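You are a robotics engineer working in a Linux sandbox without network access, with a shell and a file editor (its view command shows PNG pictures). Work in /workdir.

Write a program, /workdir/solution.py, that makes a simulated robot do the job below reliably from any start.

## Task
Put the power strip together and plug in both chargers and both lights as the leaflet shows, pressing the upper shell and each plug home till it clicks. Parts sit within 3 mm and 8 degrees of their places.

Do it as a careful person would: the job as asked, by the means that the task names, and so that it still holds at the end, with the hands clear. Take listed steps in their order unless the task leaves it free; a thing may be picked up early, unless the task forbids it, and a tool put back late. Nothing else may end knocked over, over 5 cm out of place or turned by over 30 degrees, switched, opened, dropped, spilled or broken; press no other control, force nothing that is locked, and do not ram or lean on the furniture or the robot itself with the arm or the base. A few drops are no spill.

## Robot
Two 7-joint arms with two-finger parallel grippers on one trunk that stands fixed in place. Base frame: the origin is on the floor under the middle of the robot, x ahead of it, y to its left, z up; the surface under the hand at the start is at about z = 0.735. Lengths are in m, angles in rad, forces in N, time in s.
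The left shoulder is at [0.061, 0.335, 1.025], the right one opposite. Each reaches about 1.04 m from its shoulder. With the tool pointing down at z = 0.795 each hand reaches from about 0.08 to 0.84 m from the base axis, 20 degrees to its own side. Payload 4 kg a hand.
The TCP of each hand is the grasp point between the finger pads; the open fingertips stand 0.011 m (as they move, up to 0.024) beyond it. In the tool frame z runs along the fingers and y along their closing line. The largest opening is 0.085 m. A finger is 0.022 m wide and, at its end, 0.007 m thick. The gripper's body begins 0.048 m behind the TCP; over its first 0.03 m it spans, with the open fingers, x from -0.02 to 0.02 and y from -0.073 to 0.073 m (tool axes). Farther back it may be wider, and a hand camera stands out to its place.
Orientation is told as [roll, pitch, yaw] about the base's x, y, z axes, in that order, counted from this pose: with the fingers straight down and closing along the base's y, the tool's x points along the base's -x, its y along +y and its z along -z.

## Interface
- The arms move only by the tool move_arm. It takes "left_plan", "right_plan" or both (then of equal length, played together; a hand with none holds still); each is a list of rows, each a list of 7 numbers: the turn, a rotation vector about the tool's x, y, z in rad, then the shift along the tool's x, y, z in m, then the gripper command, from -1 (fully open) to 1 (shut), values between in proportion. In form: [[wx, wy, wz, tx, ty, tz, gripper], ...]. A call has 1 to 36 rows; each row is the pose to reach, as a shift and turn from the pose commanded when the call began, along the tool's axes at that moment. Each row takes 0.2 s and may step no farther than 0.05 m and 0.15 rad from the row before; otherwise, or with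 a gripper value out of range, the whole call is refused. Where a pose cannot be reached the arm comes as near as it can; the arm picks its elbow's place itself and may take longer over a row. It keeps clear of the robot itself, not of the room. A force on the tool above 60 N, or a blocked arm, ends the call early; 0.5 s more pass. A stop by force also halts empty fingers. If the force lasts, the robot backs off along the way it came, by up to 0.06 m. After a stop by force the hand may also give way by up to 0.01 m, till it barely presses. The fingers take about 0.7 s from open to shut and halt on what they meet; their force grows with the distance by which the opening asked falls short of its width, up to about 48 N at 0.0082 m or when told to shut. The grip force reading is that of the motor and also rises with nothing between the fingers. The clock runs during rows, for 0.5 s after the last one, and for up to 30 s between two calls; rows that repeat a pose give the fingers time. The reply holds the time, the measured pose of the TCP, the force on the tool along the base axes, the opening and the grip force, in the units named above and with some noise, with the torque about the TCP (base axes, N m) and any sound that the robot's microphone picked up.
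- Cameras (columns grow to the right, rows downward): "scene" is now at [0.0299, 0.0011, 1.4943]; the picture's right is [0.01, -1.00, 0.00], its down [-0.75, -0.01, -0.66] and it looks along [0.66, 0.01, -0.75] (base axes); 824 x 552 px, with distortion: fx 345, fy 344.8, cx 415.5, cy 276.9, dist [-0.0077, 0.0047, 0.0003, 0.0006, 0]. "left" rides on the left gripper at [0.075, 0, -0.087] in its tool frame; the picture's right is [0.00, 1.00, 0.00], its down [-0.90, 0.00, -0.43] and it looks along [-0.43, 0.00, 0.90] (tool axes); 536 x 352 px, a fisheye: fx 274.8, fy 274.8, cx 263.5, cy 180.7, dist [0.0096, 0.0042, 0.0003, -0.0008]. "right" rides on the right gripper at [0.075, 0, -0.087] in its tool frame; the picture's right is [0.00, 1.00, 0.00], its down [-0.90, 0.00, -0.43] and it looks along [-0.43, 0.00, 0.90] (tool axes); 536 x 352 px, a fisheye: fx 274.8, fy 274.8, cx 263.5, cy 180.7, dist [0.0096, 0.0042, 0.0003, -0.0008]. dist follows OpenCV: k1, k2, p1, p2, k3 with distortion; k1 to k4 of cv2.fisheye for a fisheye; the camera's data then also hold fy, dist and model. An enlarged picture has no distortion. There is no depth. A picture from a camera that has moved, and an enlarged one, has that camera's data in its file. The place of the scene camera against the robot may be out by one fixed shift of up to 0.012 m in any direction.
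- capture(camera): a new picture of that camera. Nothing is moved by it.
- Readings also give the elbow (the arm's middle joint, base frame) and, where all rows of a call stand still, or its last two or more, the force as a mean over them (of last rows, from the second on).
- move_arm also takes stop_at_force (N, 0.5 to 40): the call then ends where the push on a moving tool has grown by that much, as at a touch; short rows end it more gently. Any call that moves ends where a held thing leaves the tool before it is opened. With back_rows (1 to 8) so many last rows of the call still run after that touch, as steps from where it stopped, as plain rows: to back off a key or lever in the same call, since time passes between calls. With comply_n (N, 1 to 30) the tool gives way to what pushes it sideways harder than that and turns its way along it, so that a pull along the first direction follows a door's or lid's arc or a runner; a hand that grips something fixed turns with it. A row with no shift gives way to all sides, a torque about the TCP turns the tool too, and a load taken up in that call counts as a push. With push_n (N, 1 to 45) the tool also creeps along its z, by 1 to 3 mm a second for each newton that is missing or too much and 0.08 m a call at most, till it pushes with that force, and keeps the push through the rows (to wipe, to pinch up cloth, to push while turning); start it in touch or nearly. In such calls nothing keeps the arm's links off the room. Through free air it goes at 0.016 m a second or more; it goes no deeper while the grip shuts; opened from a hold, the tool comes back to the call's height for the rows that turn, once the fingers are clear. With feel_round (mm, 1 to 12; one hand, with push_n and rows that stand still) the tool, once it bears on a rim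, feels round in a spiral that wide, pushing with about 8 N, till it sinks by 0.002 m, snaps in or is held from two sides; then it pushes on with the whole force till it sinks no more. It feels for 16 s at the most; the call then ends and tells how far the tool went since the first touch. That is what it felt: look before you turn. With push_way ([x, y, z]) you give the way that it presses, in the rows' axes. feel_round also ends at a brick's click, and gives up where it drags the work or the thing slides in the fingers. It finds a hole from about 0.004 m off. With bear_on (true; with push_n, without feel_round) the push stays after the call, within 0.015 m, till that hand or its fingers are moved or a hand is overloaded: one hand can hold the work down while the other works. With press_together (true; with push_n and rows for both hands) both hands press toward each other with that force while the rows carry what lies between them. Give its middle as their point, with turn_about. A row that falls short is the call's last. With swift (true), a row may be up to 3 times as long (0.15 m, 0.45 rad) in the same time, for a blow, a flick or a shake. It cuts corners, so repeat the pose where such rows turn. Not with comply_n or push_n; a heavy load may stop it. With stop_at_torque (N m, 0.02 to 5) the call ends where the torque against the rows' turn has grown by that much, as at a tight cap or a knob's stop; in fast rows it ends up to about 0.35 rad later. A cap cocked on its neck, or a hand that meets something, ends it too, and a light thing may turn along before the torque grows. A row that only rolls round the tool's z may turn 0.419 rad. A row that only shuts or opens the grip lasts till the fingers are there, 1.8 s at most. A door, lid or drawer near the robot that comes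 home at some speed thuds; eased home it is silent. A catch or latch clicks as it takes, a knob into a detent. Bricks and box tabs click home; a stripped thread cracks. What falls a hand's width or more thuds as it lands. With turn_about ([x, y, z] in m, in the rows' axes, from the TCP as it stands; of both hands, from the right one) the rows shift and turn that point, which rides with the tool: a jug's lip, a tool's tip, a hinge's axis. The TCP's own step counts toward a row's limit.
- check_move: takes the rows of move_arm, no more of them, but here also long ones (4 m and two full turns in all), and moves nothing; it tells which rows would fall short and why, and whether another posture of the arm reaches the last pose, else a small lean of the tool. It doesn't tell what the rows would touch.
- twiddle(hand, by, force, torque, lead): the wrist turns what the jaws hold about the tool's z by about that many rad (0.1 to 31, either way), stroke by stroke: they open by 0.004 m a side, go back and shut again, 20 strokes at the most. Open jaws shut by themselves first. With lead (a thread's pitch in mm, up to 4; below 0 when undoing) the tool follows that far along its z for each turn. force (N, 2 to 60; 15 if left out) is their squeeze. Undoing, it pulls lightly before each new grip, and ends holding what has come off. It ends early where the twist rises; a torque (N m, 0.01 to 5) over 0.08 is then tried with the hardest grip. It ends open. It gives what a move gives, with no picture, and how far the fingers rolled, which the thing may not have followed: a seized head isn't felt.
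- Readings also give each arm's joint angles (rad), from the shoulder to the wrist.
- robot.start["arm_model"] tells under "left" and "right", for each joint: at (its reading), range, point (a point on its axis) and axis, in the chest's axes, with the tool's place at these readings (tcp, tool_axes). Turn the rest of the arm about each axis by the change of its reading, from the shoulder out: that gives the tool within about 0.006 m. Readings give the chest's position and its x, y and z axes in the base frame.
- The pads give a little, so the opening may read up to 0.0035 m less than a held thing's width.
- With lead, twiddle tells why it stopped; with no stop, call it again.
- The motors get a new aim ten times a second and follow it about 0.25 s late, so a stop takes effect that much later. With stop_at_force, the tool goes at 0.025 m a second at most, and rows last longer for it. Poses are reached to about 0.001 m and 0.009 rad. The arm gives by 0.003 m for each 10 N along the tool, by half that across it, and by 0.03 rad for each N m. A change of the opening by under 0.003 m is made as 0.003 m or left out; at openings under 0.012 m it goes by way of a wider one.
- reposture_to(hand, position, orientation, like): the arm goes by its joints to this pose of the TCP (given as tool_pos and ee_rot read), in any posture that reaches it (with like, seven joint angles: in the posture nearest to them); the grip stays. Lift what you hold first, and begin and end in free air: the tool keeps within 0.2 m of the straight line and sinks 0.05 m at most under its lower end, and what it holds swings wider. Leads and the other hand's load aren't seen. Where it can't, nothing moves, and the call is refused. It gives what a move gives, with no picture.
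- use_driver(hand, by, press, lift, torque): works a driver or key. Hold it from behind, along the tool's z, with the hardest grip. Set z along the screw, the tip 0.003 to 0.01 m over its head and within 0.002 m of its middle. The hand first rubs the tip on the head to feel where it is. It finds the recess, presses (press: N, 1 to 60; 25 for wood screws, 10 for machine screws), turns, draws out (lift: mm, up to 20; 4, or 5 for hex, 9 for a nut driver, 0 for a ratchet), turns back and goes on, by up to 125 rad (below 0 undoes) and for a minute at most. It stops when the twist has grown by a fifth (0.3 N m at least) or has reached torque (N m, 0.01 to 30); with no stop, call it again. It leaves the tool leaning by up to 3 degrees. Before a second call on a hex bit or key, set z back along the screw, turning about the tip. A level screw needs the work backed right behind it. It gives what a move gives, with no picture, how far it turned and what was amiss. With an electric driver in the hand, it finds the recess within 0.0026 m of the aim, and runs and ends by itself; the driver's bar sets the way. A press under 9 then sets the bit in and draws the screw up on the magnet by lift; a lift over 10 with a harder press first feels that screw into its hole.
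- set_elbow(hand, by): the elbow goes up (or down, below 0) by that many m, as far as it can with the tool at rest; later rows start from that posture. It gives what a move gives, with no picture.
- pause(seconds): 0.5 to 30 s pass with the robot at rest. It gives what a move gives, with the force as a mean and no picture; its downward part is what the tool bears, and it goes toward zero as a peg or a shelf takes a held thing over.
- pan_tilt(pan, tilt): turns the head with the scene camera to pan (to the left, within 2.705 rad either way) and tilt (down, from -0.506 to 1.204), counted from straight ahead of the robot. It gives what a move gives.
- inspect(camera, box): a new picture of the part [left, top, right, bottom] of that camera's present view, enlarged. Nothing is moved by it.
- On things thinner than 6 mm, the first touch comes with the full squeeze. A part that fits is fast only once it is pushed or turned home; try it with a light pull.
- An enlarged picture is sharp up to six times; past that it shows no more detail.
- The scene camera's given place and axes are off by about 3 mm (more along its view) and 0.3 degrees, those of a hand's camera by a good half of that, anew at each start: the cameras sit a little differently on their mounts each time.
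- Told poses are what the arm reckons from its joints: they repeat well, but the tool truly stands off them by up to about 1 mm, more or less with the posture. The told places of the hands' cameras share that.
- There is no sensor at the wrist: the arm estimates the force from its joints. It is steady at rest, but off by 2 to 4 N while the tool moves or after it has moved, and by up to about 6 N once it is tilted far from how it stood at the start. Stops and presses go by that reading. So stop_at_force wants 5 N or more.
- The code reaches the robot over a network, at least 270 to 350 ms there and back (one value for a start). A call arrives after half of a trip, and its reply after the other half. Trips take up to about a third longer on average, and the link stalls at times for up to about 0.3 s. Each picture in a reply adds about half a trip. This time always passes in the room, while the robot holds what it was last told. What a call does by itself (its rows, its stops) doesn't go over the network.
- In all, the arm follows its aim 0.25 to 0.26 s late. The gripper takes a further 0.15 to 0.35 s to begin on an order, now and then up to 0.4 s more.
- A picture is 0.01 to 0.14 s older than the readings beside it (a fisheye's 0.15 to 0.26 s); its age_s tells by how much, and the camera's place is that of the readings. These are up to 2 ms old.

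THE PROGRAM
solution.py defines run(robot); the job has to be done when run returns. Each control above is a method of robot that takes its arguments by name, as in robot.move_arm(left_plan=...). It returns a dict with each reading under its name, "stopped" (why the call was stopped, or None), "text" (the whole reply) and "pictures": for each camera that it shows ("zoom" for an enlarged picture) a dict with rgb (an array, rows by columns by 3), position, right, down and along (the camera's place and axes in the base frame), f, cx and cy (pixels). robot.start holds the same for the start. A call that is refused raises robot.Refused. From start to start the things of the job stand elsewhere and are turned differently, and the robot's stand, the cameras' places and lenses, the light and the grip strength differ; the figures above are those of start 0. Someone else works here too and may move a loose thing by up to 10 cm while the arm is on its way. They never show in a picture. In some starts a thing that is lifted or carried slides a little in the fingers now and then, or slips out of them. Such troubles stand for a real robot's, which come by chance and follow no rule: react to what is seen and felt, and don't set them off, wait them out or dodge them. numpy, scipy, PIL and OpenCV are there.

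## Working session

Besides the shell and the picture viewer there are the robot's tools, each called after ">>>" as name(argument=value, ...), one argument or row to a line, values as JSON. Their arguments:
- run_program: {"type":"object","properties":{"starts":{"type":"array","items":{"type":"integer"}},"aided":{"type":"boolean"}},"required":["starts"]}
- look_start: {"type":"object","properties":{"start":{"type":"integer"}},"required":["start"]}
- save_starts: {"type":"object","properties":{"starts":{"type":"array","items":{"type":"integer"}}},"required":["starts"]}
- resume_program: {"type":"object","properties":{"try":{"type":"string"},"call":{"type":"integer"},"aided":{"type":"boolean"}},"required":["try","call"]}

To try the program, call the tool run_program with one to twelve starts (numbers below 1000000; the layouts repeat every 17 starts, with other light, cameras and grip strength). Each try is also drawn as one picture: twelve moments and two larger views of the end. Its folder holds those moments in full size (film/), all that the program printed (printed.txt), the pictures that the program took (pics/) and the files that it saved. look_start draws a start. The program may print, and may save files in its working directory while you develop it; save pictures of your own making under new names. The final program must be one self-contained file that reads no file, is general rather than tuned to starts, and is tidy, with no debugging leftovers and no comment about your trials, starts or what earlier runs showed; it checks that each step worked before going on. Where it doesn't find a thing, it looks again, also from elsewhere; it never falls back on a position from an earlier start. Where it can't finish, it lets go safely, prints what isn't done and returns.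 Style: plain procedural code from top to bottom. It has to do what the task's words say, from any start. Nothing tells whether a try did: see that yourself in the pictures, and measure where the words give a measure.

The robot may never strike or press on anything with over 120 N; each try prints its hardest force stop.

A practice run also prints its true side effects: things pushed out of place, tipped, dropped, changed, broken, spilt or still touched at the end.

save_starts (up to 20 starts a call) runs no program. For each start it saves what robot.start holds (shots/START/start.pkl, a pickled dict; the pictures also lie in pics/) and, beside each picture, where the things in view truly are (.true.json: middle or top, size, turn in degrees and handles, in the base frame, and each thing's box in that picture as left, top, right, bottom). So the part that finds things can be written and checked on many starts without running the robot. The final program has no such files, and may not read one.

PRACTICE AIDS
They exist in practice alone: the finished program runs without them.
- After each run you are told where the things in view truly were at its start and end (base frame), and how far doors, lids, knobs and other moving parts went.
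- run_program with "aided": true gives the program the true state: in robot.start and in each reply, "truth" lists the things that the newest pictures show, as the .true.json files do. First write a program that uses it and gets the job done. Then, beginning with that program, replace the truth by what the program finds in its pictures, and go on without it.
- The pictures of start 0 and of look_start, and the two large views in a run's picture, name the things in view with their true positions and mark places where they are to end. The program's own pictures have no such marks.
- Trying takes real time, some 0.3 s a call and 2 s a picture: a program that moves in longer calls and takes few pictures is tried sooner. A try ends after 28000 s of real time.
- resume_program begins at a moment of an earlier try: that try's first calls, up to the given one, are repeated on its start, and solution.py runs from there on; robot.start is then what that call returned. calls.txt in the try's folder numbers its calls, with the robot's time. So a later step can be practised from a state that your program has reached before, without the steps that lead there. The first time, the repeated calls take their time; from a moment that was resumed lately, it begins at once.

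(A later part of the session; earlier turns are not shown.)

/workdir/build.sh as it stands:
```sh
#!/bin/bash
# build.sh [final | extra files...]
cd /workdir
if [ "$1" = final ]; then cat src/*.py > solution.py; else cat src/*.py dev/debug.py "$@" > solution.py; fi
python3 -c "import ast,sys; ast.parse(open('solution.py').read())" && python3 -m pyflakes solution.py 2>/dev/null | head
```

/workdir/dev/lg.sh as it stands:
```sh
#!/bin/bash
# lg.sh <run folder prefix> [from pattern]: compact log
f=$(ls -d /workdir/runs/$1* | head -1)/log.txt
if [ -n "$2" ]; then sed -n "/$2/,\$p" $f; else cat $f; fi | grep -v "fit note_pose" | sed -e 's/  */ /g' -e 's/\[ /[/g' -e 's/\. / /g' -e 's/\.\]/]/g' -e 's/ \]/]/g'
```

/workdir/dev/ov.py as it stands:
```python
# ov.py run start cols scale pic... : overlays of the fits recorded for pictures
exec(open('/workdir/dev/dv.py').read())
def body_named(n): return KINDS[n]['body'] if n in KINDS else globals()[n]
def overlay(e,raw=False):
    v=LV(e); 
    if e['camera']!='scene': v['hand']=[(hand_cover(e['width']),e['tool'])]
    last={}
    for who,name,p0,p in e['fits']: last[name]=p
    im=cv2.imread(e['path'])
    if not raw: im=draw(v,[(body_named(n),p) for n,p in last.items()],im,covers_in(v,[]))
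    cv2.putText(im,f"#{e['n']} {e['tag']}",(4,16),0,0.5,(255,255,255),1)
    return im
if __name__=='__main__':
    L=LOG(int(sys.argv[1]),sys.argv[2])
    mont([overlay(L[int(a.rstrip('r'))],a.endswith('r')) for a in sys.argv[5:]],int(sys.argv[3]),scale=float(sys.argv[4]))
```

View /tmp/a.png

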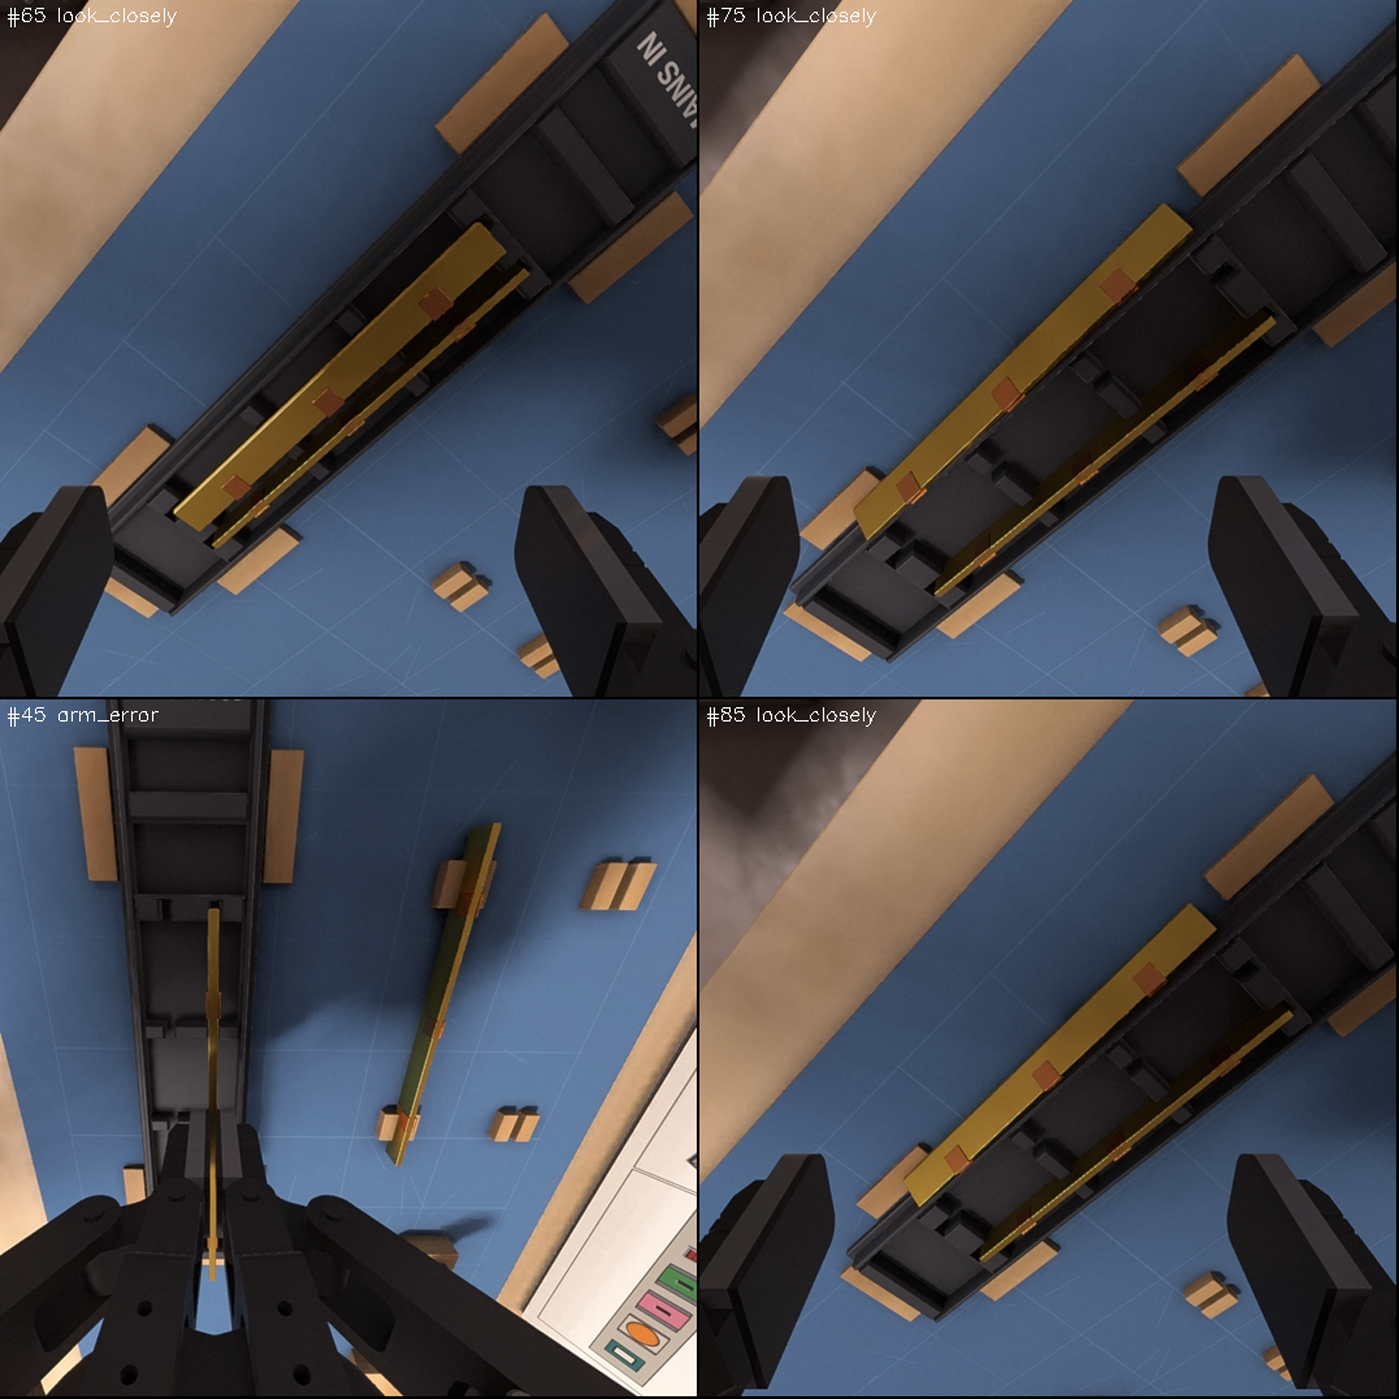

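```bash
cd /workdir && ./build.sh && tail -5 solution.py | cut -c1-150; df -h /workdir | tail -1
```

```text
_wrap("correct_camera", after=lambda r, dt, *a: dbg("  CAMERA", r[0][:3, 3], np.degrees(turn_of(r[0])), "strip", r[1][:3, 3], np.degrees(turn_of(r[1])
def print(*a):
    _print(*a); dbg("PRINT", *a)
_wrap("drag_clear", before=lambda w, t: dbg("  DRAG", t["kind"], centre_of(t).round()))
_wrap("pass_on", before=lambda w, p: dbg("  PASS", _show(w, p["onward"], p["target"])))
/dev/vda        252G  2.2G   79G   3% /
```

>>> run_program(
  starts=[58,59,60,61,62,63,64,65,66,67,68,69],
  aided=true,
)

```text
start 58: the program ran to its end; ended at 578 s after 289 calls; force stops 0; side effects: none; picture: runs/027_start58/film.png
truly, at the start (base frame, m): brass contact bar middle [0.715, 0.055, 0.751], turned -90.0 degrees; brass contact bar middle [0.775, 0.055, 0.751], turned -90.0 degrees; overload breaker middle [0.58, 0.295, 0.76], turned -84.0 degrees; rocker module middle [0.59, 0.23, 0.761], turned -95.0 degrees; charging module middle [0.67, 0.285, 0.759], turned -86.0 degrees; socket insert middle [0.76, 0.28, 0.759], turned -87.0 degrees; socket insert middle [0.75, 0.2, 0.759], turned -96.0 degrees; socket insert middle [0.8, -0.343, 0.754], turned -179.0 degrees; upper shell middle [0.67, 0.365, 0.759], turned 0.0 degrees; green travel charger middle [0.623, -0.268, 0.756], turned 75.0 degrees; pink travel charger middle [0.686, -0.235, 0.756], turned -98.0 degrees; orange night light middle [0.714, -0.326, 0.759], turned 91.0 degrees; purple stick lamp middle [0.75, -0.095, 0.777], turned -90.0 degrees; lower shell middle [0.61, 0.04, 0.75], turned -90.0 degrees; blue work board middle [0.67, 0.04, 0.748], turned -90.0 degrees
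truly, at the end (base frame, m): brass contact bar middle [0.6, 0.028, 0.755], turned -90.0 degrees; brass contact bar middle [0.619, 0.028, 0.755], turned -90.0 degrees; overload breaker middle [0.609, 0.144, 0.764], turned -90.0 degrees; rocker module middle [0.609, 0.117, 0.765], turned -90.0 degrees; charging module middle [0.609, -0.068, 0.763], turned -90.0 degrees; socket insert middle [0.609, 0.076, 0.763], turned -90.0 degrees; socket insert middle [0.61, 0.028, 0.763], turned -90.0 degrees; socket insert middle [0.61, -0.02, 0.763], turned -90.0 degrees; upper shell middle [0.609, 0.04, 0.763], turned -90.0 degrees; green travel charger middle [0.61, 0.076, 0.791], turned -90.0 degrees; pink travel charger middle [0.61, 0.028, 0.791], turned -90.0 degrees; orange night light middle [0.61, -0.02, 0.793], turned -90.0 degrees; purple stick lamp middle [0.609, -0.068, 0.797], turned -90.0 degrees
Trouble: the charging module slipped out of the fingers
The power strip is together and all four plugs have clicked home.

start 59: the program ran to its end; ended at 546 s after 273 calls; force stops 0; side effects: none; picture: runs/027_start59/film.png
truly, at the start (base frame, m): brass contact bar middle [0.715, 0.055, 0.751], turned -90.0 degrees; brass contact bar middle [0.775, 0.055, 0.751], turned -90.0 degrees; overload breaker middle [0.58, 0.295, 0.76], turned -84.0 degrees; rocker module middle [0.59, 0.23, 0.761], turned -95.0 degrees; charging module middle [0.67, 0.285, 0.759], turned -86.0 degrees; socket insert middle [0.76, 0.28, 0.759], turned -87.0 degrees; socket insert middle [0.75, 0.2, 0.759], turned -96.0 degrees; socket insert middle [0.61, -0.175, 0.759], turned -82.0 degrees; upper shell middle [0.67, 0.365, 0.759], turned 0.0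 degrees; green travel charger middle [0.596, -0.257, 0.756], turned 6.0 degrees; pink travel charger middle [0.742, -0.318, 0.756], turned -94.0 degrees; orange night light middle [0.646, -0.235, 0.759], turned -120.0 degrees; purple stick lamp middle [0.75, -0.095, 0.777], turned -90.0 degrees; lower shell middle [0.61, 0.04, 0.75], turned -90.0 degrees; blue work board middle [0.67, 0.04, 0.748], turned -90.0 degrees
truly, at the end (base frame, m): brass contact bar middle [0.601, 0.03, 0.755], turned -90.0 degrees; brass contact bar middle [0.62, 0.03, 0.755], turned -90.0 degrees; overload breaker middle [0.61, 0.144, 0.764], turned -91.0 degrees; rocker module middle [0.61, 0.117, 0.765], turned -90.0 degrees; charging module middle [0.609, -0.068, 0.763], turned -90.0 degrees; socket insert middle [0.61, 0.076, 0.763], turned -90.0 degrees; socket insert middle [0.61, 0.029, 0.763], turned -90.0 degrees; socket insert middle [0.61, -0.019, 0.763], turned -90.0 degrees; upper shell middle [0.61, 0.04, 0.763], turned -90.0 degrees; green travel charger middle [0.611, 0.076, 0.791], turned 90.0 degrees; pink travel charger middle [0.611, 0.028, 0.791], turned -90.0 degrees; orange night light middle [0.611, -0.02, 0.793], turned -90.0 degrees; purple stick lamp middle [0.61, -0.068, 0.797], turned -90.0 degrees
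The power strip is together and all four plugs have clicked home.

start 60: the program ran to its end; ended at 978 s after 224 calls; force stops 0; side effects: none; picture: runs/027_start60/film.png
truly, at the start (base frame, m): brass contact bar middle [0.715, 0.055, 0.751], turned -90.0 degrees; brass contact bar middle [0.775, 0.055, 0.751], turned -90.0 degrees; overload breaker middle [0.58, 0.295, 0.76], turned -84.0 degrees; rocker module middle [0.59, 0.23, 0.761], turned -95.0 degrees; charging module middle [0.67, 0.285, 0.759], turned -86.0 degrees; socket insert middle [0.76, 0.28, 0.759], turned -87.0 degrees; socket insert middle [0.75, 0.2, 0.759], turned -96.0 degrees; socket insert middle [0.61, -0.175, 0.759], turned -82.0 degrees; upper shell middle [0.67, 0.365, 0.759], turned 0.0 degrees; green travel charger middle [0.654, -0.279, 0.756], turned 32.0 degrees; pink travel charger middle [0.793, -0.368, 0.747], turned -106.0 degrees; orange night light middle [0.81, -0.274, 0.759], turned 50.0 degrees; purple stick lamp middle [0.75, -0.095, 0.777], turned -90.0 degrees; lower shell middle [0.61, 0.04, 0.75], turned -90.0 degrees; blue work board middle [0.67, 0.04, 0.748], turned -90.0 degrees
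truly, at the end (base frame, m): brass contact bar middle [0.639, 0.033, 0.751], turned -91.0 degrees; brass contact bar middle [0.62, 0.028, 0.755], turned 90.0 degrees; overload breaker middle [0.581, 0.295, 0.76], turned -84.0 degrees; rocker module middle [0.591, 0.23, 0.761], turned -95.0 degrees; charging module middle [0.671, 0.285, 0.759], turned -86.0 degrees; socket insert middle [0.761, 0.28, 0.759], turned -87.0 degrees; socket insert middle [0.751, 0.2, 0.759], turned -96.0 degrees; socket insert middle [0.611, -0.175, 0.759], turned -82.0 degrees; upper shell middle [0.671, 0.365, 0.759], turned 0.0 degrees; green travel charger middle [0.655, -0.279, 0.756], turned 42.0 degrees; pink travel charger middle [0.793, -0.368, 0.747], turned -106.0 degrees; orange night light middle [0.81, -0.274, 0.759], turned 50.0 degrees; purple stick lamp middle [0.751, -0.095, 0.777], turned -90.0 degrees
Trouble: the contact bar slipped out of the fingers
Trouble: the fingers didn't close squarely on the contact bar
Trouble: the fingers didn't close squarely on the contact bar
Trouble: the contact bar isn't where it was
Not done: contact bar, overload breaker, rocker module, charging module, socket insert, socket insert, socket insert, upper shell, green charger, pink charger, night light, stick lamp.

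start 61: the program ran to its end; ended at 596 s after 290 calls; force stops 0; side effects: none; picture: runs/027_start61/film.png
truly, at the start (base frame, m): brass contact bar middle [0.715, 0.105, 0.751], turned -90.0 degrees; brass contact bar middle [0.775, 0.105, 0.751], turned -90.0 degrees; overload breaker middle [0.58, 0.345, 0.76], turned -84.0 degrees; rocker module middle [0.59, 0.28, 0.761], turned -95.0 degrees; charging module middle [0.67, 0.335, 0.759], turned -86.0 degrees; socket insert middle [0.76, 0.33, 0.759], turned -87.0 degrees; socket insert middle [0.75, 0.25, 0.759], turned -96.0 degrees; socket insert middle [0.646, -0.279, 0.759], turned -123.0 degrees; upper shell middle [0.67, 0.415, 0.759], turned 0.0 degrees; green travel charger middle [0.792, -0.252, 0.756], turned -100.0 degrees; pink travel charger middle [0.616, -0.209, 0.756], turned -99.0 degrees; orange night light middle [0.736, -0.27, 0.759], turned -69.0 degrees; purple stick lamp middle [0.75, -0.045, 0.777], turned -90.0 degrees; lower shell middle [0.61, 0.09, 0.75], turned -90.0 degrees; blue work board middle [0.67, 0.09, 0.748], turned -90.0 degrees
truly, at the end (base frame, m): brass contact bar middle [0.601, 0.078, 0.755], turned -90.0 degrees; brass contact bar middle [0.62, 0.078, 0.755], turned -90.0 degrees; overload breaker middle [0.611, 0.193, 0.764], turned -90.0 degrees; rocker module middle [0.61, 0.166, 0.765], turned -90.0 degrees; charging module middle [0.61, -0.019, 0.763], turned -90.0 degrees; socket insert middle [0.61, 0.126, 0.763], turned -90.0 degrees; socket insert middle [0.611, 0.077, 0.763], turned -90.0 degrees; socket insert middle [0.611, 0.03, 0.763], turned -90.0 degrees; upper shell middle [0.61, 0.09, 0.763], turned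 -90.0 degrees; green travel charger middle [0.611, 0.126, 0.791], turned 90.0 degrees; pink travel charger middle [0.611, 0.078, 0.791], turned -90.0 degrees; orange night light middle [0.612, 0.03, 0.793], turned -90.0 degrees; purple stick lamp middle [0.61, -0.019, 0.798], turned -90.0 degrees
The power strip is together and all four plugs have clicked home.

start 62: the program ran to its end; ended at 534 s after 239 calls; force stops 0; side effects: none; picture: runs/027_start62/film.png
truly, at the start (base frame, m): brass contact bar middle [0.715, 0.055, 0.751], turned -90.0 degrees; brass contact bar middle [0.775, 0.055, 0.751], turned -90.0 degrees; overload breaker middle [0.58, 0.295, 0.76], turned -84.0 degrees; rocker module middle [0.59, 0.23, 0.761], turned -95.0 degrees; charging module middle [0.67, 0.285, 0.759], turned -86.0 degrees; socket insert middle [0.76, 0.28, 0.759], turned -87.0 degrees; socket insert middle [0.75, 0.2, 0.759], turned -96.0 degrees; socket insert middle [0.576, -0.252, 0.759], turned 119.0 degrees; upper shell middle [0.67, 0.365, 0.759], turned 0.0 degrees; green travel charger middle [0.765, -0.359, 0.747], turned -137.0 degrees; pink travel charger middle [0.847, -0.243, 0.747], turned -78.0 degrees; orange night light middle [0.646, -0.307, 0.759], turned -112.0 degrees; purple stick lamp middle [0.75, -0.095, 0.777], turned -90.0 degrees; lower shell middle [0.61, 0.04, 0.75], turned -90.0 degrees; blue work board middle [0.67, 0.04, 0.748], turned -90.0 degrees
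truly, at the end (base frame, m): brass contact bar middle [0.6, 0.028, 0.755], turned -90.0 degrees; brass contact bar middle [0.619, 0.028, 0.755], turned -90.0 degrees; overload breaker middle [0.561, 0.249, 0.751], turned 158.0 degrees; rocker module middle [0.661, 0.237, 0.761], turned -95.0 degrees; charging module middle [0.67, 0.285, 0.759], turned -86.0 degrees; socket insert middle [0.76, 0.28, 0.759], turned -87.0 degrees; socket insert middle [0.75, 0.2, 0.759], turned -96.0 degrees; socket insert middle [0.576, -0.252, 0.759], turned 119.0 degrees; upper shell middle [0.67, 0.365, 0.759], turned 0.0 degrees; green travel charger middle [0.765, -0.359, 0.747], turned -137.0 degrees; pink travel charger middle [0.847, -0.243, 0.747], turned -78.0 degrees; orange night light middle [0.646, -0.307, 0.759], turned -112.0 degrees; purple stick lamp middle [0.75, -0.095, 0.777], turned -90.0 degrees
Trouble: the overload breaker slipped out of the fingers
Trouble: the overload breaker keeps showing in a different place
Trouble: the overload breaker keeps showing in a different place
Trouble: the overload breaker keeps showing in a different place
Trouble: the overload breaker keeps showing in a different place
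Trouble: the overload breaker keeps showing in a different place
Trouble: the overload breaker keeps showing in a different place
Trouble: the overload breaker keeps showing in a different place
Trouble: the overload breaker keeps showing in a different place
Trouble: the left hand was stopped: stopped in row 2 (left hand): the arm was blocked; the commanded pose is now the measured one
Trouble: the overload breaker keeps showing in a different place
Not done: overload breaker, rocker module, charging module, socket insert, socket insert, socket insert, upper shell, green charger, pink charger, night light, stick lamp.

start 63: the program ran to its end; ended at 642 s after 317 calls; force stops 0; side effects: none; picture: runs/027_start63/film.png
truly, at the start (base frame, m): brass contact bar middle [0.715, 0.055, 0.751], turned -90.0 degrees; brass contact bar middle [0.775, 0.055, 0.751], turned -90.0 degrees; overload breaker middle [0.58, 0.295, 0.76], turned -84.0 degrees; rocker module middle [0.59, 0.23, 0.761], turned -95.0 degrees; charging module middle [0.67, 0.285, 0.759], turned -86.0 degrees; socket insert middle [0.76, 0.28, 0.759], turned -87.0 degrees; socket insert middle [0.75, 0.2, 0.759], turned -96.0 degrees; socket insert middle [0.66, -0.314, 0.759], turned -82.0 degrees; upper shell middle [0.67, 0.365, 0.759], turned 0.0 degrees; green travel charger middle [0.796, -0.244, 0.756], turned -95.0 degrees; pink travel charger middle [0.714, -0.311, 0.756], turned -50.0 degrees; orange night light middle [0.668, -0.231, 0.759], turned 5.0 degrees; purple stick lamp middle [0.75, -0.095, 0.777], turned -90.0 degrees; lower shell middle [0.61, 0.04, 0.75], turned -90.0 degrees; blue work board middle [0.67, 0.04, 0.748], turned -90.0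 degrees; teal pyjama shorts middle [0.731, 0.125, 0.635], its own corners (two of the hem, then the upper outer ends) [[0.49, 0.44, 0.639], [0.497, -0.195, 0.639], [0.975, -0.071, 0.639], [0.97, 0.323, 0.644]], the middle of its top edge [0.973, 0.128, 0.635], 100% lying open
truly, at the end (base frame, m): brass contact bar middle [0.6, 0.028, 0.755], turned -90.0 degrees; brass contact bar middle [0.619, 0.028, 0.755], turned -90.0 degrees; overload breaker middle [0.61, 0.144, 0.764], turned -90.0 degrees; rocker module middle [0.61, 0.117, 0.765], turned -90.0 degrees; charging module middle [0.609, -0.068, 0.763], turned -90.0 degrees; socket insert middle [0.61, 0.077, 0.763], turned -90.0 degrees; socket insert middle [0.61, 0.028, 0.763], turned -90.0 degrees; socket insert middle [0.61, -0.02, 0.763], turned -90.0 degrees; upper shell middle [0.61, 0.041, 0.763], turned -90.0 degrees; green travel charger middle [0.611, 0.077, 0.791], turned 90.0 degrees; pink travel charger middle [0.611, 0.029, 0.791], turned -90.0 degrees; orange night light middle [0.61, -0.019, 0.793], turned -90.0 degrees; purple stick lamp middle [0.61, -0.068, 0.798], turned -90.0 degrees
Trouble: the fingers met something on the way to the socket insert
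Trouble: the fingers met something on the way to the socket insert
The power strip is together and all four plugs have clicked home.

start 64: the program ran to its end; ended at 596 s after 300 calls; force stops 0; side effects: none; picture: runs/027_start64/film.png
truly, at the start (base frame, m): brass contact bar middle [0.715, 0.055, 0.751], turned -90.0 degrees; brass contact bar middle [0.775, 0.055, 0.751], turned -90.0 degrees; overload breaker middle [0.58, 0.295, 0.76], turned -84.0 degrees; rocker module middle [0.59, 0.23, 0.761], turned -95.0 degrees; charging module middle [0.67, 0.285, 0.759], turned -86.0 degrees; socket insert middle [0.76, 0.28, 0.759], turned -87.0 degrees; socket insert middle [0.75, 0.2, 0.759], turned -96.0 degrees; socket insert middle [0.626, -0.271, 0.759], turned 179.0 degrees; upper shell middle [0.67, 0.365, 0.759], turned 0.0 degrees; green travel charger middle [0.75, -0.22, 0.773], turned -90.0 degrees; pink travel charger middle [0.558, -0.235, 0.756], turned -58.0 degrees; orange night light middle [0.8, -0.254, 0.759], turned -163.0 degrees; purple stick lamp middle [0.75, -0.095, 0.777], turned -90.0 degrees; lower shell middle [0.61, 0.04, 0.75], turned -90.0 degrees; blue work board middle [0.67, 0.04, 0.748], turned -90.0 degrees
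truly, at the end (base frame, m): brass contact bar middle [0.601, 0.029, 0.755], turned -90.0 degrees; brass contact bar middle [0.62, 0.028, 0.755], turned -90.0 degrees; overload breaker middle [0.61, 0.145, 0.764], turned -90.0 degrees; rocker module middle [0.61, 0.118, 0.765], turned -90.0 degrees; charging module middle [0.609, -0.068, 0.763], turned -90.0 degrees; socket insert middle [0.61, 0.077, 0.763], turned -90.0 degrees; socket insert middle [0.61, 0.029, 0.763], turned -90.0 degrees; socket insert middle [0.61, -0.019, 0.763], turned -90.0 degrees; upper shell middle [0.61, 0.04, 0.763], turned -90.0 degrees; green travel charger middle [0.611, 0.076, 0.791], turned -90.0 degrees; pink travel charger middle [0.61, 0.028, 0.791], turned -90.0 degrees; orange night light middle [0.611, -0.02, 0.793], turned -90.0 degrees; purple stick lamp middle [0.61, -0.068, 0.798], turned -90.0 degrees
Trouble: the contact bar slipped out of the fingers
Trouble: the socket insert slipped out of the fingers
The power strip is together and all four plugs have clicked home.

start 65: the program ran to its end; ended at 631 s after 303 calls; force stops 0; side effects: none; picture: runs/027_start65/film.png
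truly, at the start (base frame, m): brass contact bar middle [0.715, 0.055, 0.751], turned -90.0 degrees; brass contact bar middle [0.775, 0.055, 0.751], turned -90.0 degrees; overload breaker middle [0.58, 0.295, 0.76], turned -84.0 degrees; rocker module middle [0.59, 0.23, 0.761], turned -95.0 degrees; charging module middle [0.67, 0.285, 0.759], turned -86.0 degrees; socket insert middle [0.76, 0.28, 0.759], turned -87.0 degrees; socket insert middle [0.75, 0.2, 0.759], turned -96.0 degrees; socket insert middle [0.532, -0.238, 0.759], turned -18.0 degrees; upper shell middle [0.67, 0.365, 0.759], turned 0.0 degrees; green travel charger middle [0.7, -0.255, 0.756], turned 37.0 degrees; pink travel charger middle [0.827, -0.264, 0.755], turned 0.0 degrees; orange night light middle [0.643, -0.28, 0.759], turned 123.0 degrees; purple stick lamp middle [0.75, -0.095, 0.777], turned -90.0 degrees; lower shell middle [0.61, 0.04, 0.75], turned -90.0 degrees; blue work board middle [0.67, 0.04, 0.748], turned -90.0 degrees; teal pyjama shorts middle [0.731, 0.135, 0.635], its own corners (two of the hem, then the upper outer ends) [[0.494, 0.453, 0.639], [0.491, -0.182, 0.639], [0.971, -0.065, 0.639], [0.973, 0.328, 0.644]], the middle of its top edge [0.972, 0.133, 0.635], 100% lying open
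truly, at the end (base frame, m): brass contact bar middle [0.6, 0.028, 0.755], turned -90.0 degrees; brass contact bar middle [0.62, 0.028, 0.755], turned -90.0 degrees; overload breaker middle [0.611, 0.144, 0.764], turned -90.0 degrees; rocker module middle [0.61, 0.117, 0.765], turned -90.0 degrees; charging module middle [0.609, -0.068, 0.763], turned -90.0 degrees; socket insert middle [0.61, 0.076, 0.763], turned -90.0 degrees; socket insert middle [0.61, 0.028, 0.763], turned -90.0 degrees; socket insert middle [0.61, -0.02, 0.763], turned -91.0 degrees; upper shell middle [0.61, 0.04, 0.763], turned -90.0 degrees; green travel charger middle [0.611, 0.076, 0.791], turned 90.0 degrees; pink travel charger middle [0.611, 0.028, 0.791], turned -90.0 degrees; orange night light middle [0.61, -0.02, 0.793], turned -90.0 degrees; purple stick lamp middle [0.609, -0.068, 0.798], turned -90.0 degrees
Trouble: the fingers met something on the way to the pink charger
The power strip is together and all four plugs have clicked home.

start 66: the program ran to its end; ended at 752 s after 354 calls; force stops 0; side effects: none; picture: runs/027_start66/film.png
truly, at the start (base frame, m): brass contact bar middle [0.715, 0.055, 0.751], turned -90.0 degrees; brass contact bar middle [0.775, 0.055, 0.751], turned -90.0 degrees; overload breaker middle [0.58, 0.295, 0.76], turned -84.0 degrees; rocker module middle [0.59, 0.23, 0.761], turned -95.0 degrees; charging module middle [0.67, 0.285, 0.759], turned -86.0 degrees; socket insert middle [0.76, 0.28, 0.759], turned -87.0 degrees; socket insert middle [0.75, 0.2, 0.759], turned -96.0 degrees; socket insert middle [0.61, -0.175, 0.759], turned -82.0 degrees; upper shell middle [0.67, 0.365, 0.759], turned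 0.0 degrees; green travel charger middle [0.552, -0.255, 0.756], turned -89.0 degrees; pink travel charger middle [0.604, -0.255, 0.756], turned 148.0 degrees; orange night light middle [0.852, -0.263, 0.75], turned -117.0 degrees; purple stick lamp middle [0.75, -0.095, 0.777], turned -90.0 degrees; lower shell middle [0.61, 0.04, 0.75], turned -90.0 degrees; blue work board middle [0.67, 0.04, 0.748], turned -90.0 degrees; teal pyjama shorts middle [0.735, 0.12, 0.635], its own corners (two of the hem, then the upper outer ends) [[0.497, 0.437, 0.639], [0.497, -0.197, 0.639], [0.977, -0.079, 0.639], [0.976, 0.315, 0.644]], the middle of its top edge [0.977, 0.12, 0.635], 100% lying open
truly, at the end (base frame, m): brass contact bar middle [0.602, 0.027, 0.755], turned -90.0 degrees; brass contact bar middle [0.62, 0.028, 0.755], turned -90.0 degrees; overload breaker middle [0.611, 0.144, 0.764], turned -90.0 degrees; rocker module middle [0.611, 0.116, 0.765], turned -90.0 degrees; charging module middle [0.611, -0.069, 0.763], turned -89.0 degrees; socket insert middle [0.611, 0.075, 0.763], turned -90.0 degrees; socket insert middle [0.611, 0.027, 0.763], turned -90.0 degrees; socket insert middle [0.611, -0.02, 0.763], turned -90.0 degrees; upper shell middle [0.611, 0.04, 0.763], turned -90.0 degrees; green travel charger middle [0.608, 0.113, 0.793], turned 104.0 degrees; pink travel charger middle [0.604, -0.255, 0.756], turned 168.0 degrees; orange night light middle [0.852, -0.263, 0.75], turned -117.0 degrees; purple stick lamp middle [0.75, -0.095, 0.777], turned -90.0 degrees
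Trouble: the socket insert isn't where it was
Trouble: the green charger isn't home
Trouble: the green charger isn't where it was
Trouble: the green charger isn't where it was
Trouble: the green charger isn't where it was
Trouble: the green charger isn't where it was
Trouble: the green charger isn't where it was
Trouble: the green charger is nowhere to be seen
Trouble: the green charger is nowhere to be seen
Trouble: the green charger is nowhere to be seen
Trouble: the green charger is nowhere to be seen
Trouble: the green charger is nowhere to be seen
Trouble: the green charger is nowhere to be seen
Not done: green charger, pink charger, night light, stick lamp.

start 67: the program ran to its end; ended at 586 s after 289 calls; force stops 0; side effects: none; picture: runs/027_start67/film.png
truly, at the start (base frame, m): brass contact bar middle [0.715, 0.005, 0.751], turned -90.0 degrees; brass contact bar middle [0.775, 0.005, 0.751], turned -90.0 degrees; overload breaker middle [0.58, 0.245, 0.76], turned -84.0 degrees; rocker module middle [0.59, 0.18, 0.761], turned -95.0 degrees; charging module middle [0.67, 0.235, 0.759], turned -86.0 degrees; socket insert middle [0.76, 0.23, 0.759], turned -87.0 degrees; socket insert middle [0.75, 0.15, 0.759], turned -96.0 degrees; socket insert middle [0.675, -0.369, 0.759], turned -139.0 degrees; upper shell middle [0.67, 0.315, 0.759], turned 0.0 degrees; green travel charger middle [0.656, -0.31, 0.756], turned -39.0 degrees; pink travel charger middle [0.769, -0.419, 0.747], turned 99.0 degrees; orange night light middle [0.799, -0.319, 0.759], turned -97.0 degrees; purple stick lamp middle [0.75, -0.145, 0.777], turned -90.0 degrees; lower shell middle [0.61, -0.01, 0.75], turned -90.0 degrees; blue work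 board middle [0.67, -0.01, 0.748], turned -90.0 degrees
truly, at the end (base frame, m): brass contact bar middle [0.601, -0.022, 0.755], turned -90.0 degrees; brass contact bar middle [0.62, -0.022, 0.755], turned -90.0 degrees; overload breaker middle [0.61, 0.095, 0.764], turned -90.0 degrees; rocker module middle [0.61, 0.067, 0.765], turned -90.0 degrees; charging module middle [0.61, -0.118, 0.763], turned -90.0 degrees; socket insert middle [0.61, 0.026, 0.763], turned -90.0 degrees; socket insert middle [0.611, -0.022, 0.763], turned -90.0 degrees; socket insert middle [0.611, -0.069, 0.763], turned -90.0 degrees; upper shell middle [0.61, -0.009, 0.763], turned -90.0 degrees; green travel charger middle [0.611, 0.027, 0.791], turned -90.0 degrees; pink travel charger middle [0.611, -0.021, 0.791], turned -90.0 degrees; orange night light middle [0.611, -0.069, 0.793], turned -90.0 degrees; purple stick lamp middle [0.611, -0.118, 0.798], turned -90.0 degrees
The power strip is together and all four plugs have clicked home.

start 68: the program ran to its end; ended at 582 s after 285 calls; force stops 0; side effects: none; picture: runs/027_start68/film.png
truly, at the start (base frame, m): brass contact bar middle [0.715, 0.005, 0.751], turned -90.0 degrees; brass contact bar middle [0.775, 0.005, 0.751], turned -90.0 degrees; overload breaker middle [0.58, 0.245, 0.76], turned -84.0 degrees; rocker module middle [0.59, 0.18, 0.761], turned -95.0 degrees; charging module middle [0.67, 0.235, 0.759], turned -86.0 degrees; socket insert middle [0.76, 0.23, 0.759], turned -87.0 degrees; socket insert middle [0.75, 0.15, 0.759], turned -96.0 degrees; socket insert middle [0.61, -0.225, 0.759], turned -82.0 degrees; upper shell middle [0.67, 0.315, 0.759],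 turned 0.0 degrees; green travel charger middle [0.685, -0.337, 0.756], turned -138.0 degrees; pink travel charger middle [0.773, -0.396, 0.752], turned -90.0 degrees; orange night light middle [0.625, -0.3, 0.759], turned -82.0 degrees; purple stick lamp middle [0.75, -0.145, 0.777], turned -90.0 degrees; lower shell middle [0.61, -0.01, 0.75], turned -90.0 degrees; blue work board middle [0.67, -0.01, 0.748], turned -90.0 degrees
truly, at the end (base frame, m): brass contact bar middle [0.601, -0.023, 0.755], turned -90.0 degrees; brass contact bar middle [0.62, -0.022, 0.755], turned -90.0 degrees; overload breaker middle [0.61, 0.094, 0.764], turned -90.0 degrees; rocker module middle [0.61, 0.066, 0.765], turned -90.0 degrees; charging module middle [0.611, -0.118, 0.763], turned -90.0 degrees; socket insert middle [0.611, 0.025, 0.763], turned -90.0 degrees; socket insert middle [0.611, -0.022, 0.763], turned -90.0 degrees; socket insert middle [0.611, -0.07, 0.763], turned -90.0 degrees; upper shell middle [0.61, -0.01, 0.763], turned -90.0 degrees; green travel charger middle [0.612, 0.026, 0.79], turned 90.0 degrees; pink travel charger middle [0.611, -0.022, 0.791], turned -90.0 degrees; orange night light middle [0.611, -0.07, 0.793], turned -90.0 degrees; purple stick lamp middle [0.611, -0.118, 0.797], turned -90.0 degrees
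Trouble: the green charger isn't where it was
The power strip is together and all four plugs have clicked home.

start 69: the program ran to its end; ended at 650 s after 305 calls; force stops 0; side effects: none; picture: runs/027_start69/film.png
truly, at the start (base frame, m): brass contact bar middle [0.715, 0.155, 0.751], turned -90.0 degrees; brass contact bar middle [0.775, 0.155, 0.751], turned -90.0 degrees; overload breaker middle [0.58, 0.395, 0.76], turned -84.0 degrees; rocker module middle [0.59, 0.33, 0.761], turned -95.0 degrees; charging module middle [0.67, 0.385, 0.759], turned -86.0 degrees; socket insert middle [0.76, 0.38, 0.759], turned -87.0 degrees; socket insert middle [0.75, 0.3, 0.759], turned -96.0 degrees; socket insert middle [0.603, -0.155, 0.759], turned 118.0 degrees; upper shell middle [0.67, 0.465, 0.759], turned 0.0 degrees; green travel charger middle [0.78, -0.273, 0.747], turned 8.0 degrees; pink travel charger middle [0.74, -0.223, 0.756], turned -96.0 degrees; orange night light middle [0.798, -0.137, 0.759], turned -123.0 degrees; purple stick lamp middle [0.75, 0.005, 0.777], turned -90.0 degrees; lower shell middle [0.61, 0.14, 0.75], turned -90.0 degrees; blue work board middle [0.67, 0.14, 0.748], turned -90.0 degrees; teal pyjama shorts middle [0.739, 0.262, 0.635], its own corners (two of the hem, then the upper outer ends) [[0.501, 0.579, 0.639], [0.502, -0.056, 0.639], [0.981, 0.064, 0.639], [0.98, 0.457, 0.644]], the middle of its top edge [0.981, 0.262, 0.635], 100% lying open
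truly, at the end (base frame, m): brass contact bar middle [0.6, 0.128, 0.755], turned -90.0 degrees; brass contact bar middle [0.62, 0.128, 0.755], turned -90.0 degrees; overload breaker middle [0.61, 0.243, 0.764], turned -90.0 degrees; rocker module middle [0.61, 0.216, 0.765], turned -90.0 degrees; charging module middle [0.61, 0.032, 0.763], turned -90.0 degrees; socket insert middle [0.61, 0.176, 0.763], turned -90.0 degrees; socket insert middle [0.61, 0.127, 0.763], turned -90.0 degrees; socket insert middle [0.61, 0.08, 0.763], turned 90.0 degrees; upper shell middle [0.61, 0.14, 0.763], turned -90.0 degrees; green travel charger middle [0.611, 0.176, 0.79], turned 90.0 degrees; pink travel charger middle [0.611, 0.128, 0.791], turned -90.0 degrees; orange night light middle [0.611, 0.08, 0.793], turned -90.0 degrees; purple stick lamp middle [0.611, 0.032, 0.798], turned -89.0 degrees
The power strip is together and all four plugs have clicked home.
```

```bash
cd /workdir; dev/lg.sh 027_start66 "== green" | cut -c1-170 | head -75
```

```text
== green charger (call 181)
 #182 t362 l [379.9 479.9 1000.3] e [-0.1 -0.1 0.3] [3 -1 3] F [0 -1 0] w61.2 0N 
 PLAN green charger r worth -3.0 w36/50 tip [-2 0 33] pick yaw -81 lean 45L r564 place yaw -90 lean 45H r579 2.2s
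 #184 t365 r [546.4 -217.3 827.5] e [-0.3 0.2 -0.3] [1 0 -4] F [1 1 1] w50.0 0N 
 #185 pic 51 right f 792 look_closely
 fit judge green charger d [0.3 -3.2 -0.7] deg [-0.9 -0.1 -0.4] sc 0.52 sup 56
 fit judge green charger d [-0 0.3 0.3] deg [0.8 0 0] sc 0.44 sup 47
 LOOK green charger True [552.7 -256.1 755.9] tilt 90 /90 err [0.7 -1.1 -0.1] flat 0.2s
 fit judge pink charger d [-2.1 -2.2 1.6] deg [-2.3 0.1 -0.1] sc 0.07 sup -21
 fit judge pink charger d [1.9 0.5 1.5] deg [-0.2 -2.1 -0.6] sc 0.05 sup -21
 LOOK pink charger False [593.5 -249.4 771.8] tilt 5 /90 err [-10.5 5.6 15.8] 0.9s
 #186 t368 r [547 -218.9 801.6] e [-0.4 0.4 -0.6] [-4 0 -2] F [1 1 1] w50.0 0N 
 #187 t371 r [547.6 -219.3 770.2] e [0.2 0 -0.5] [-4 0 -2] F [1 1 2] w50.0 0N 8.0 
 #188 t373 r [547.6 -219.1 770.2] e [0.2 0.2 -0.5] [-3 -2 -1] F [1 0 2] w36.0 50N 
 #189 t375 r [547.5 -219.6 855.9] e [0.1 -0.3 -0.1] [-2 0 -2] F [0 0 -1] w36.0 50N 
 #190 t380 r [609.5 61.6 862.1] e [-0.8 0.1 -0.4] [-2 4 4] F [2 -1 -1] w36.0 50N 
 #191 pic 52 right f 886 look_at_load
 fit look_at_load green charger d [-2 0.1 -1.4] deg [-0.1 3.9 -0.1] sc 0.44 sup 39
 fit look_at_load green charger d [-2.1 0.1 -1.6] deg [-0.1 4 -0.1] sc 0.45 sup 40
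 LOAD [609.4 77.9 823.3] tilt 4 /0 err [0.4 1.9 -2.7] None
 #192 pic 53 right f 415 arm_error
 fit arm_error CLOSED_STRIP d [-0.2 -0.5 -0] deg [-0.1 0 0.1] sc 0.79 sup 509
 #193 t382 r [609.3 61.4 862.8] e [-0.6 -0.1 0.4] [2 -1 2] F [0 0 0] w36.0 50N 
 #194 t384 r [609.8 61.3 848.2] e [-0.1 -0.2 -0.6] [3 -1 1] F [0 -2 0] w36.0 50N 8.0 
 #195 t386 r [609.8 61.2 842.3] e [-0.1 -0.3 15.5] [3 -1 1] F [-1 -1 1] w36.0 50N 8.0 STOP row 7 (right hand): touch; the 
 #196 t388 r [609.9 61.3 842.1] e [0.3 0.1 5] [5 -2 2] F [-1 -2 7] w36.0 51N 
 #197 t390 r [610.2 61.4 842] e [0.9 0.7 10.1] [10 -2 3] F [-2 -2 14] w36.0 50N 
 #198 t392 r [610.5 61.6 841.7] e [1.9 1.4 15] [14 -3 1] F [-2 -3 21] w36.0 50N 
 #199 t393 r [610.7 61.6 841.6] e [2.7 2.2 20.1] [19 -5 3] F [-3 -3 27] w36.0 50N 
 #200 t395 r [611.2 61.7 841.6] e [3.9 3.1 25.3] [26 -10 2] F [-3 -4 34] w36.0 50N 
 #201 t397 r [611.4 61.6 841.3] e [5 4.1 30.2] [31 -15 2] F [-3 -4 39] w36.0 51N 
 #202 t399 r [611.7 61.7 840.9] e [6.1 5.2 35] [37 -20 2] F [-3 -4 45] w36.0 50N 
 #203 t400 r [611.3 62.5 838.3] e [6.6 7 35] [42 -23 1] F [-3 -1 46] w36.0 51N 
 #204 t402 r [611.2 62.6 837.4] e [7.2 7.4 36.7] [44 -25 1] F [-1 0 47] w36.0 50N 
 #205 t403 r [611.1 62.8 834.3] e [7.4 7.7 35.7] [44 -23 -1] F [-1 1 46] w36.0 51N 
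 #206 t405 r [610.9 62.5 832.6] e [7.6 7.3 36.5] [45 -22 -2] F [0 1 47] w36.0 51N 
 #207 t406 r [610.8 63.4 830.4] e [7.6 8 36.3] [44 -22 0] F [1 2 46] w36.0 50N 
 #208 t409 r [610 62.2 831.6] e [0.1 0.7 1.2] [6 -2 3] F [2 1 2] w36.0 50N 
 #209 t411 r [609.3 61.6 830] e [-0.6 0.1 -0.4] [6 -3 1] F [0 0 0] w42.8 0N 
 #210 t413 r [609.8 61.6 875.2] e [-0.1 0.1 -0.2] [5 -5 2] F [0 0 -2] w42.8 0N 
PRINT Trouble: the green charger isn't home
 #211 t417 r [379.4 -480.1 1000.4] e [-0.6 -0.1 0.4] [0 0 1] F [2 2 0] w42.8 0N 
== green charger (call 211)
 #212 t420 l [605.2 72 874] e [-0 0.4 -1.4] [6 -3 -1] F [-1 0 -2] w85.3 0N 
 #213 pic 54 left f 668 look_closely
 fit judge green charger d [0.1 3 1.9] deg [-3.1 2.3 -1.3] sc 0.03 sup -26
 fit judge green charger d [0.8 -0.2 0.4] deg [0.6 2.8 -0.4] sc 0.05 sup -23
 LOOK green charger False [610.2 76.1 791.8] tilt 0 /90 err [2.2 -36.9 -1.2] 0.2s
PRINT Trouble: the green charger isn't where it was
 #214 t424 l [379.3 480 999.8] e [-0.7 0 -0.2] [2 -2 3] F [1 1 -1] w85.3 0N 
== green charger (call 214)
 #215 pic 55 scene f 1311 scene_views
 #216 pic 56 scene f 1204 scene_views
 SURVEY green charger [632.2 117 766.6] tilt 108 /90 err [24.2 4 -26.4] 
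 SURVEYED 2.4s
 #217 t432 l [629.9 110.8 849.6] e [-0.1 0.1 -0.6] [1 3 4] F [0 1 -1] w85.3 0N 
 #218 pic 57 left f 670 look_closely
 fit judge green charger d [1.4 0.3 0.4] deg [-0 0.7 1.5] sc 0.02 sup -13
 fit judge green charger d [-0 0.1 0] deg [-0.1 -0 -0] sc 0.01 sup -12
 LOOK green charger False [632.2 117 766.6] tilt 108 /90 err [24.2 4 -26.4] 0.1s
PRINT Trouble: the green charger isn't where it was
 #219 t436 l [379.4 480.1 999.9] e [-0.6 0.1 -0.1] [3 1 1] F [2 -1 -2] w85.3 0N 
== green charger (call 219)
 #220 pic 58 scene f 1311 scene_views
 #221 pic 59 scene f 1204 scene_views
 SURVEY green charger [640.4 126.4 766.2] tilt 47 /90 err [32.4 13.4 -26.8] 
 SURVEYED 2.6s
 #222 t443 l [638.4 119.5 848.8] e [0.2 -0.6 -0.9] [5 1 -3] F [0 0 -1] w85.3 0N 
 #223 pic 60 left f 676 look_closely
 fit judge green charger d [3.3 -1.5 -0.5] deg [0.1 1.8 -1] sc 0.02 sup -21
 fit judge green charger d [0.1 -0.9 -0.5] deg [0.2 -0.2 0.3] sc 0.02 sup -20
 LOOK green charger False [640.4 126.4 766.2] tilt 47 /90 err [32.4 13.4 -26.8] 0.2s
PRINT Trouble: the green charger isn't where it was
 #224 t448 l [379.7 480.3 999.8] e [-0.3 0.3 -0.2] [2 -3 -1] F [-1 -1 -2] w85.3 0N 
== green charger (call 224)
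```

```bash
cd /workdir && python3 dev/ov.py 27 66 3 0.9 51 52 53 54r 55r 57r
```

```text
(no output)
```

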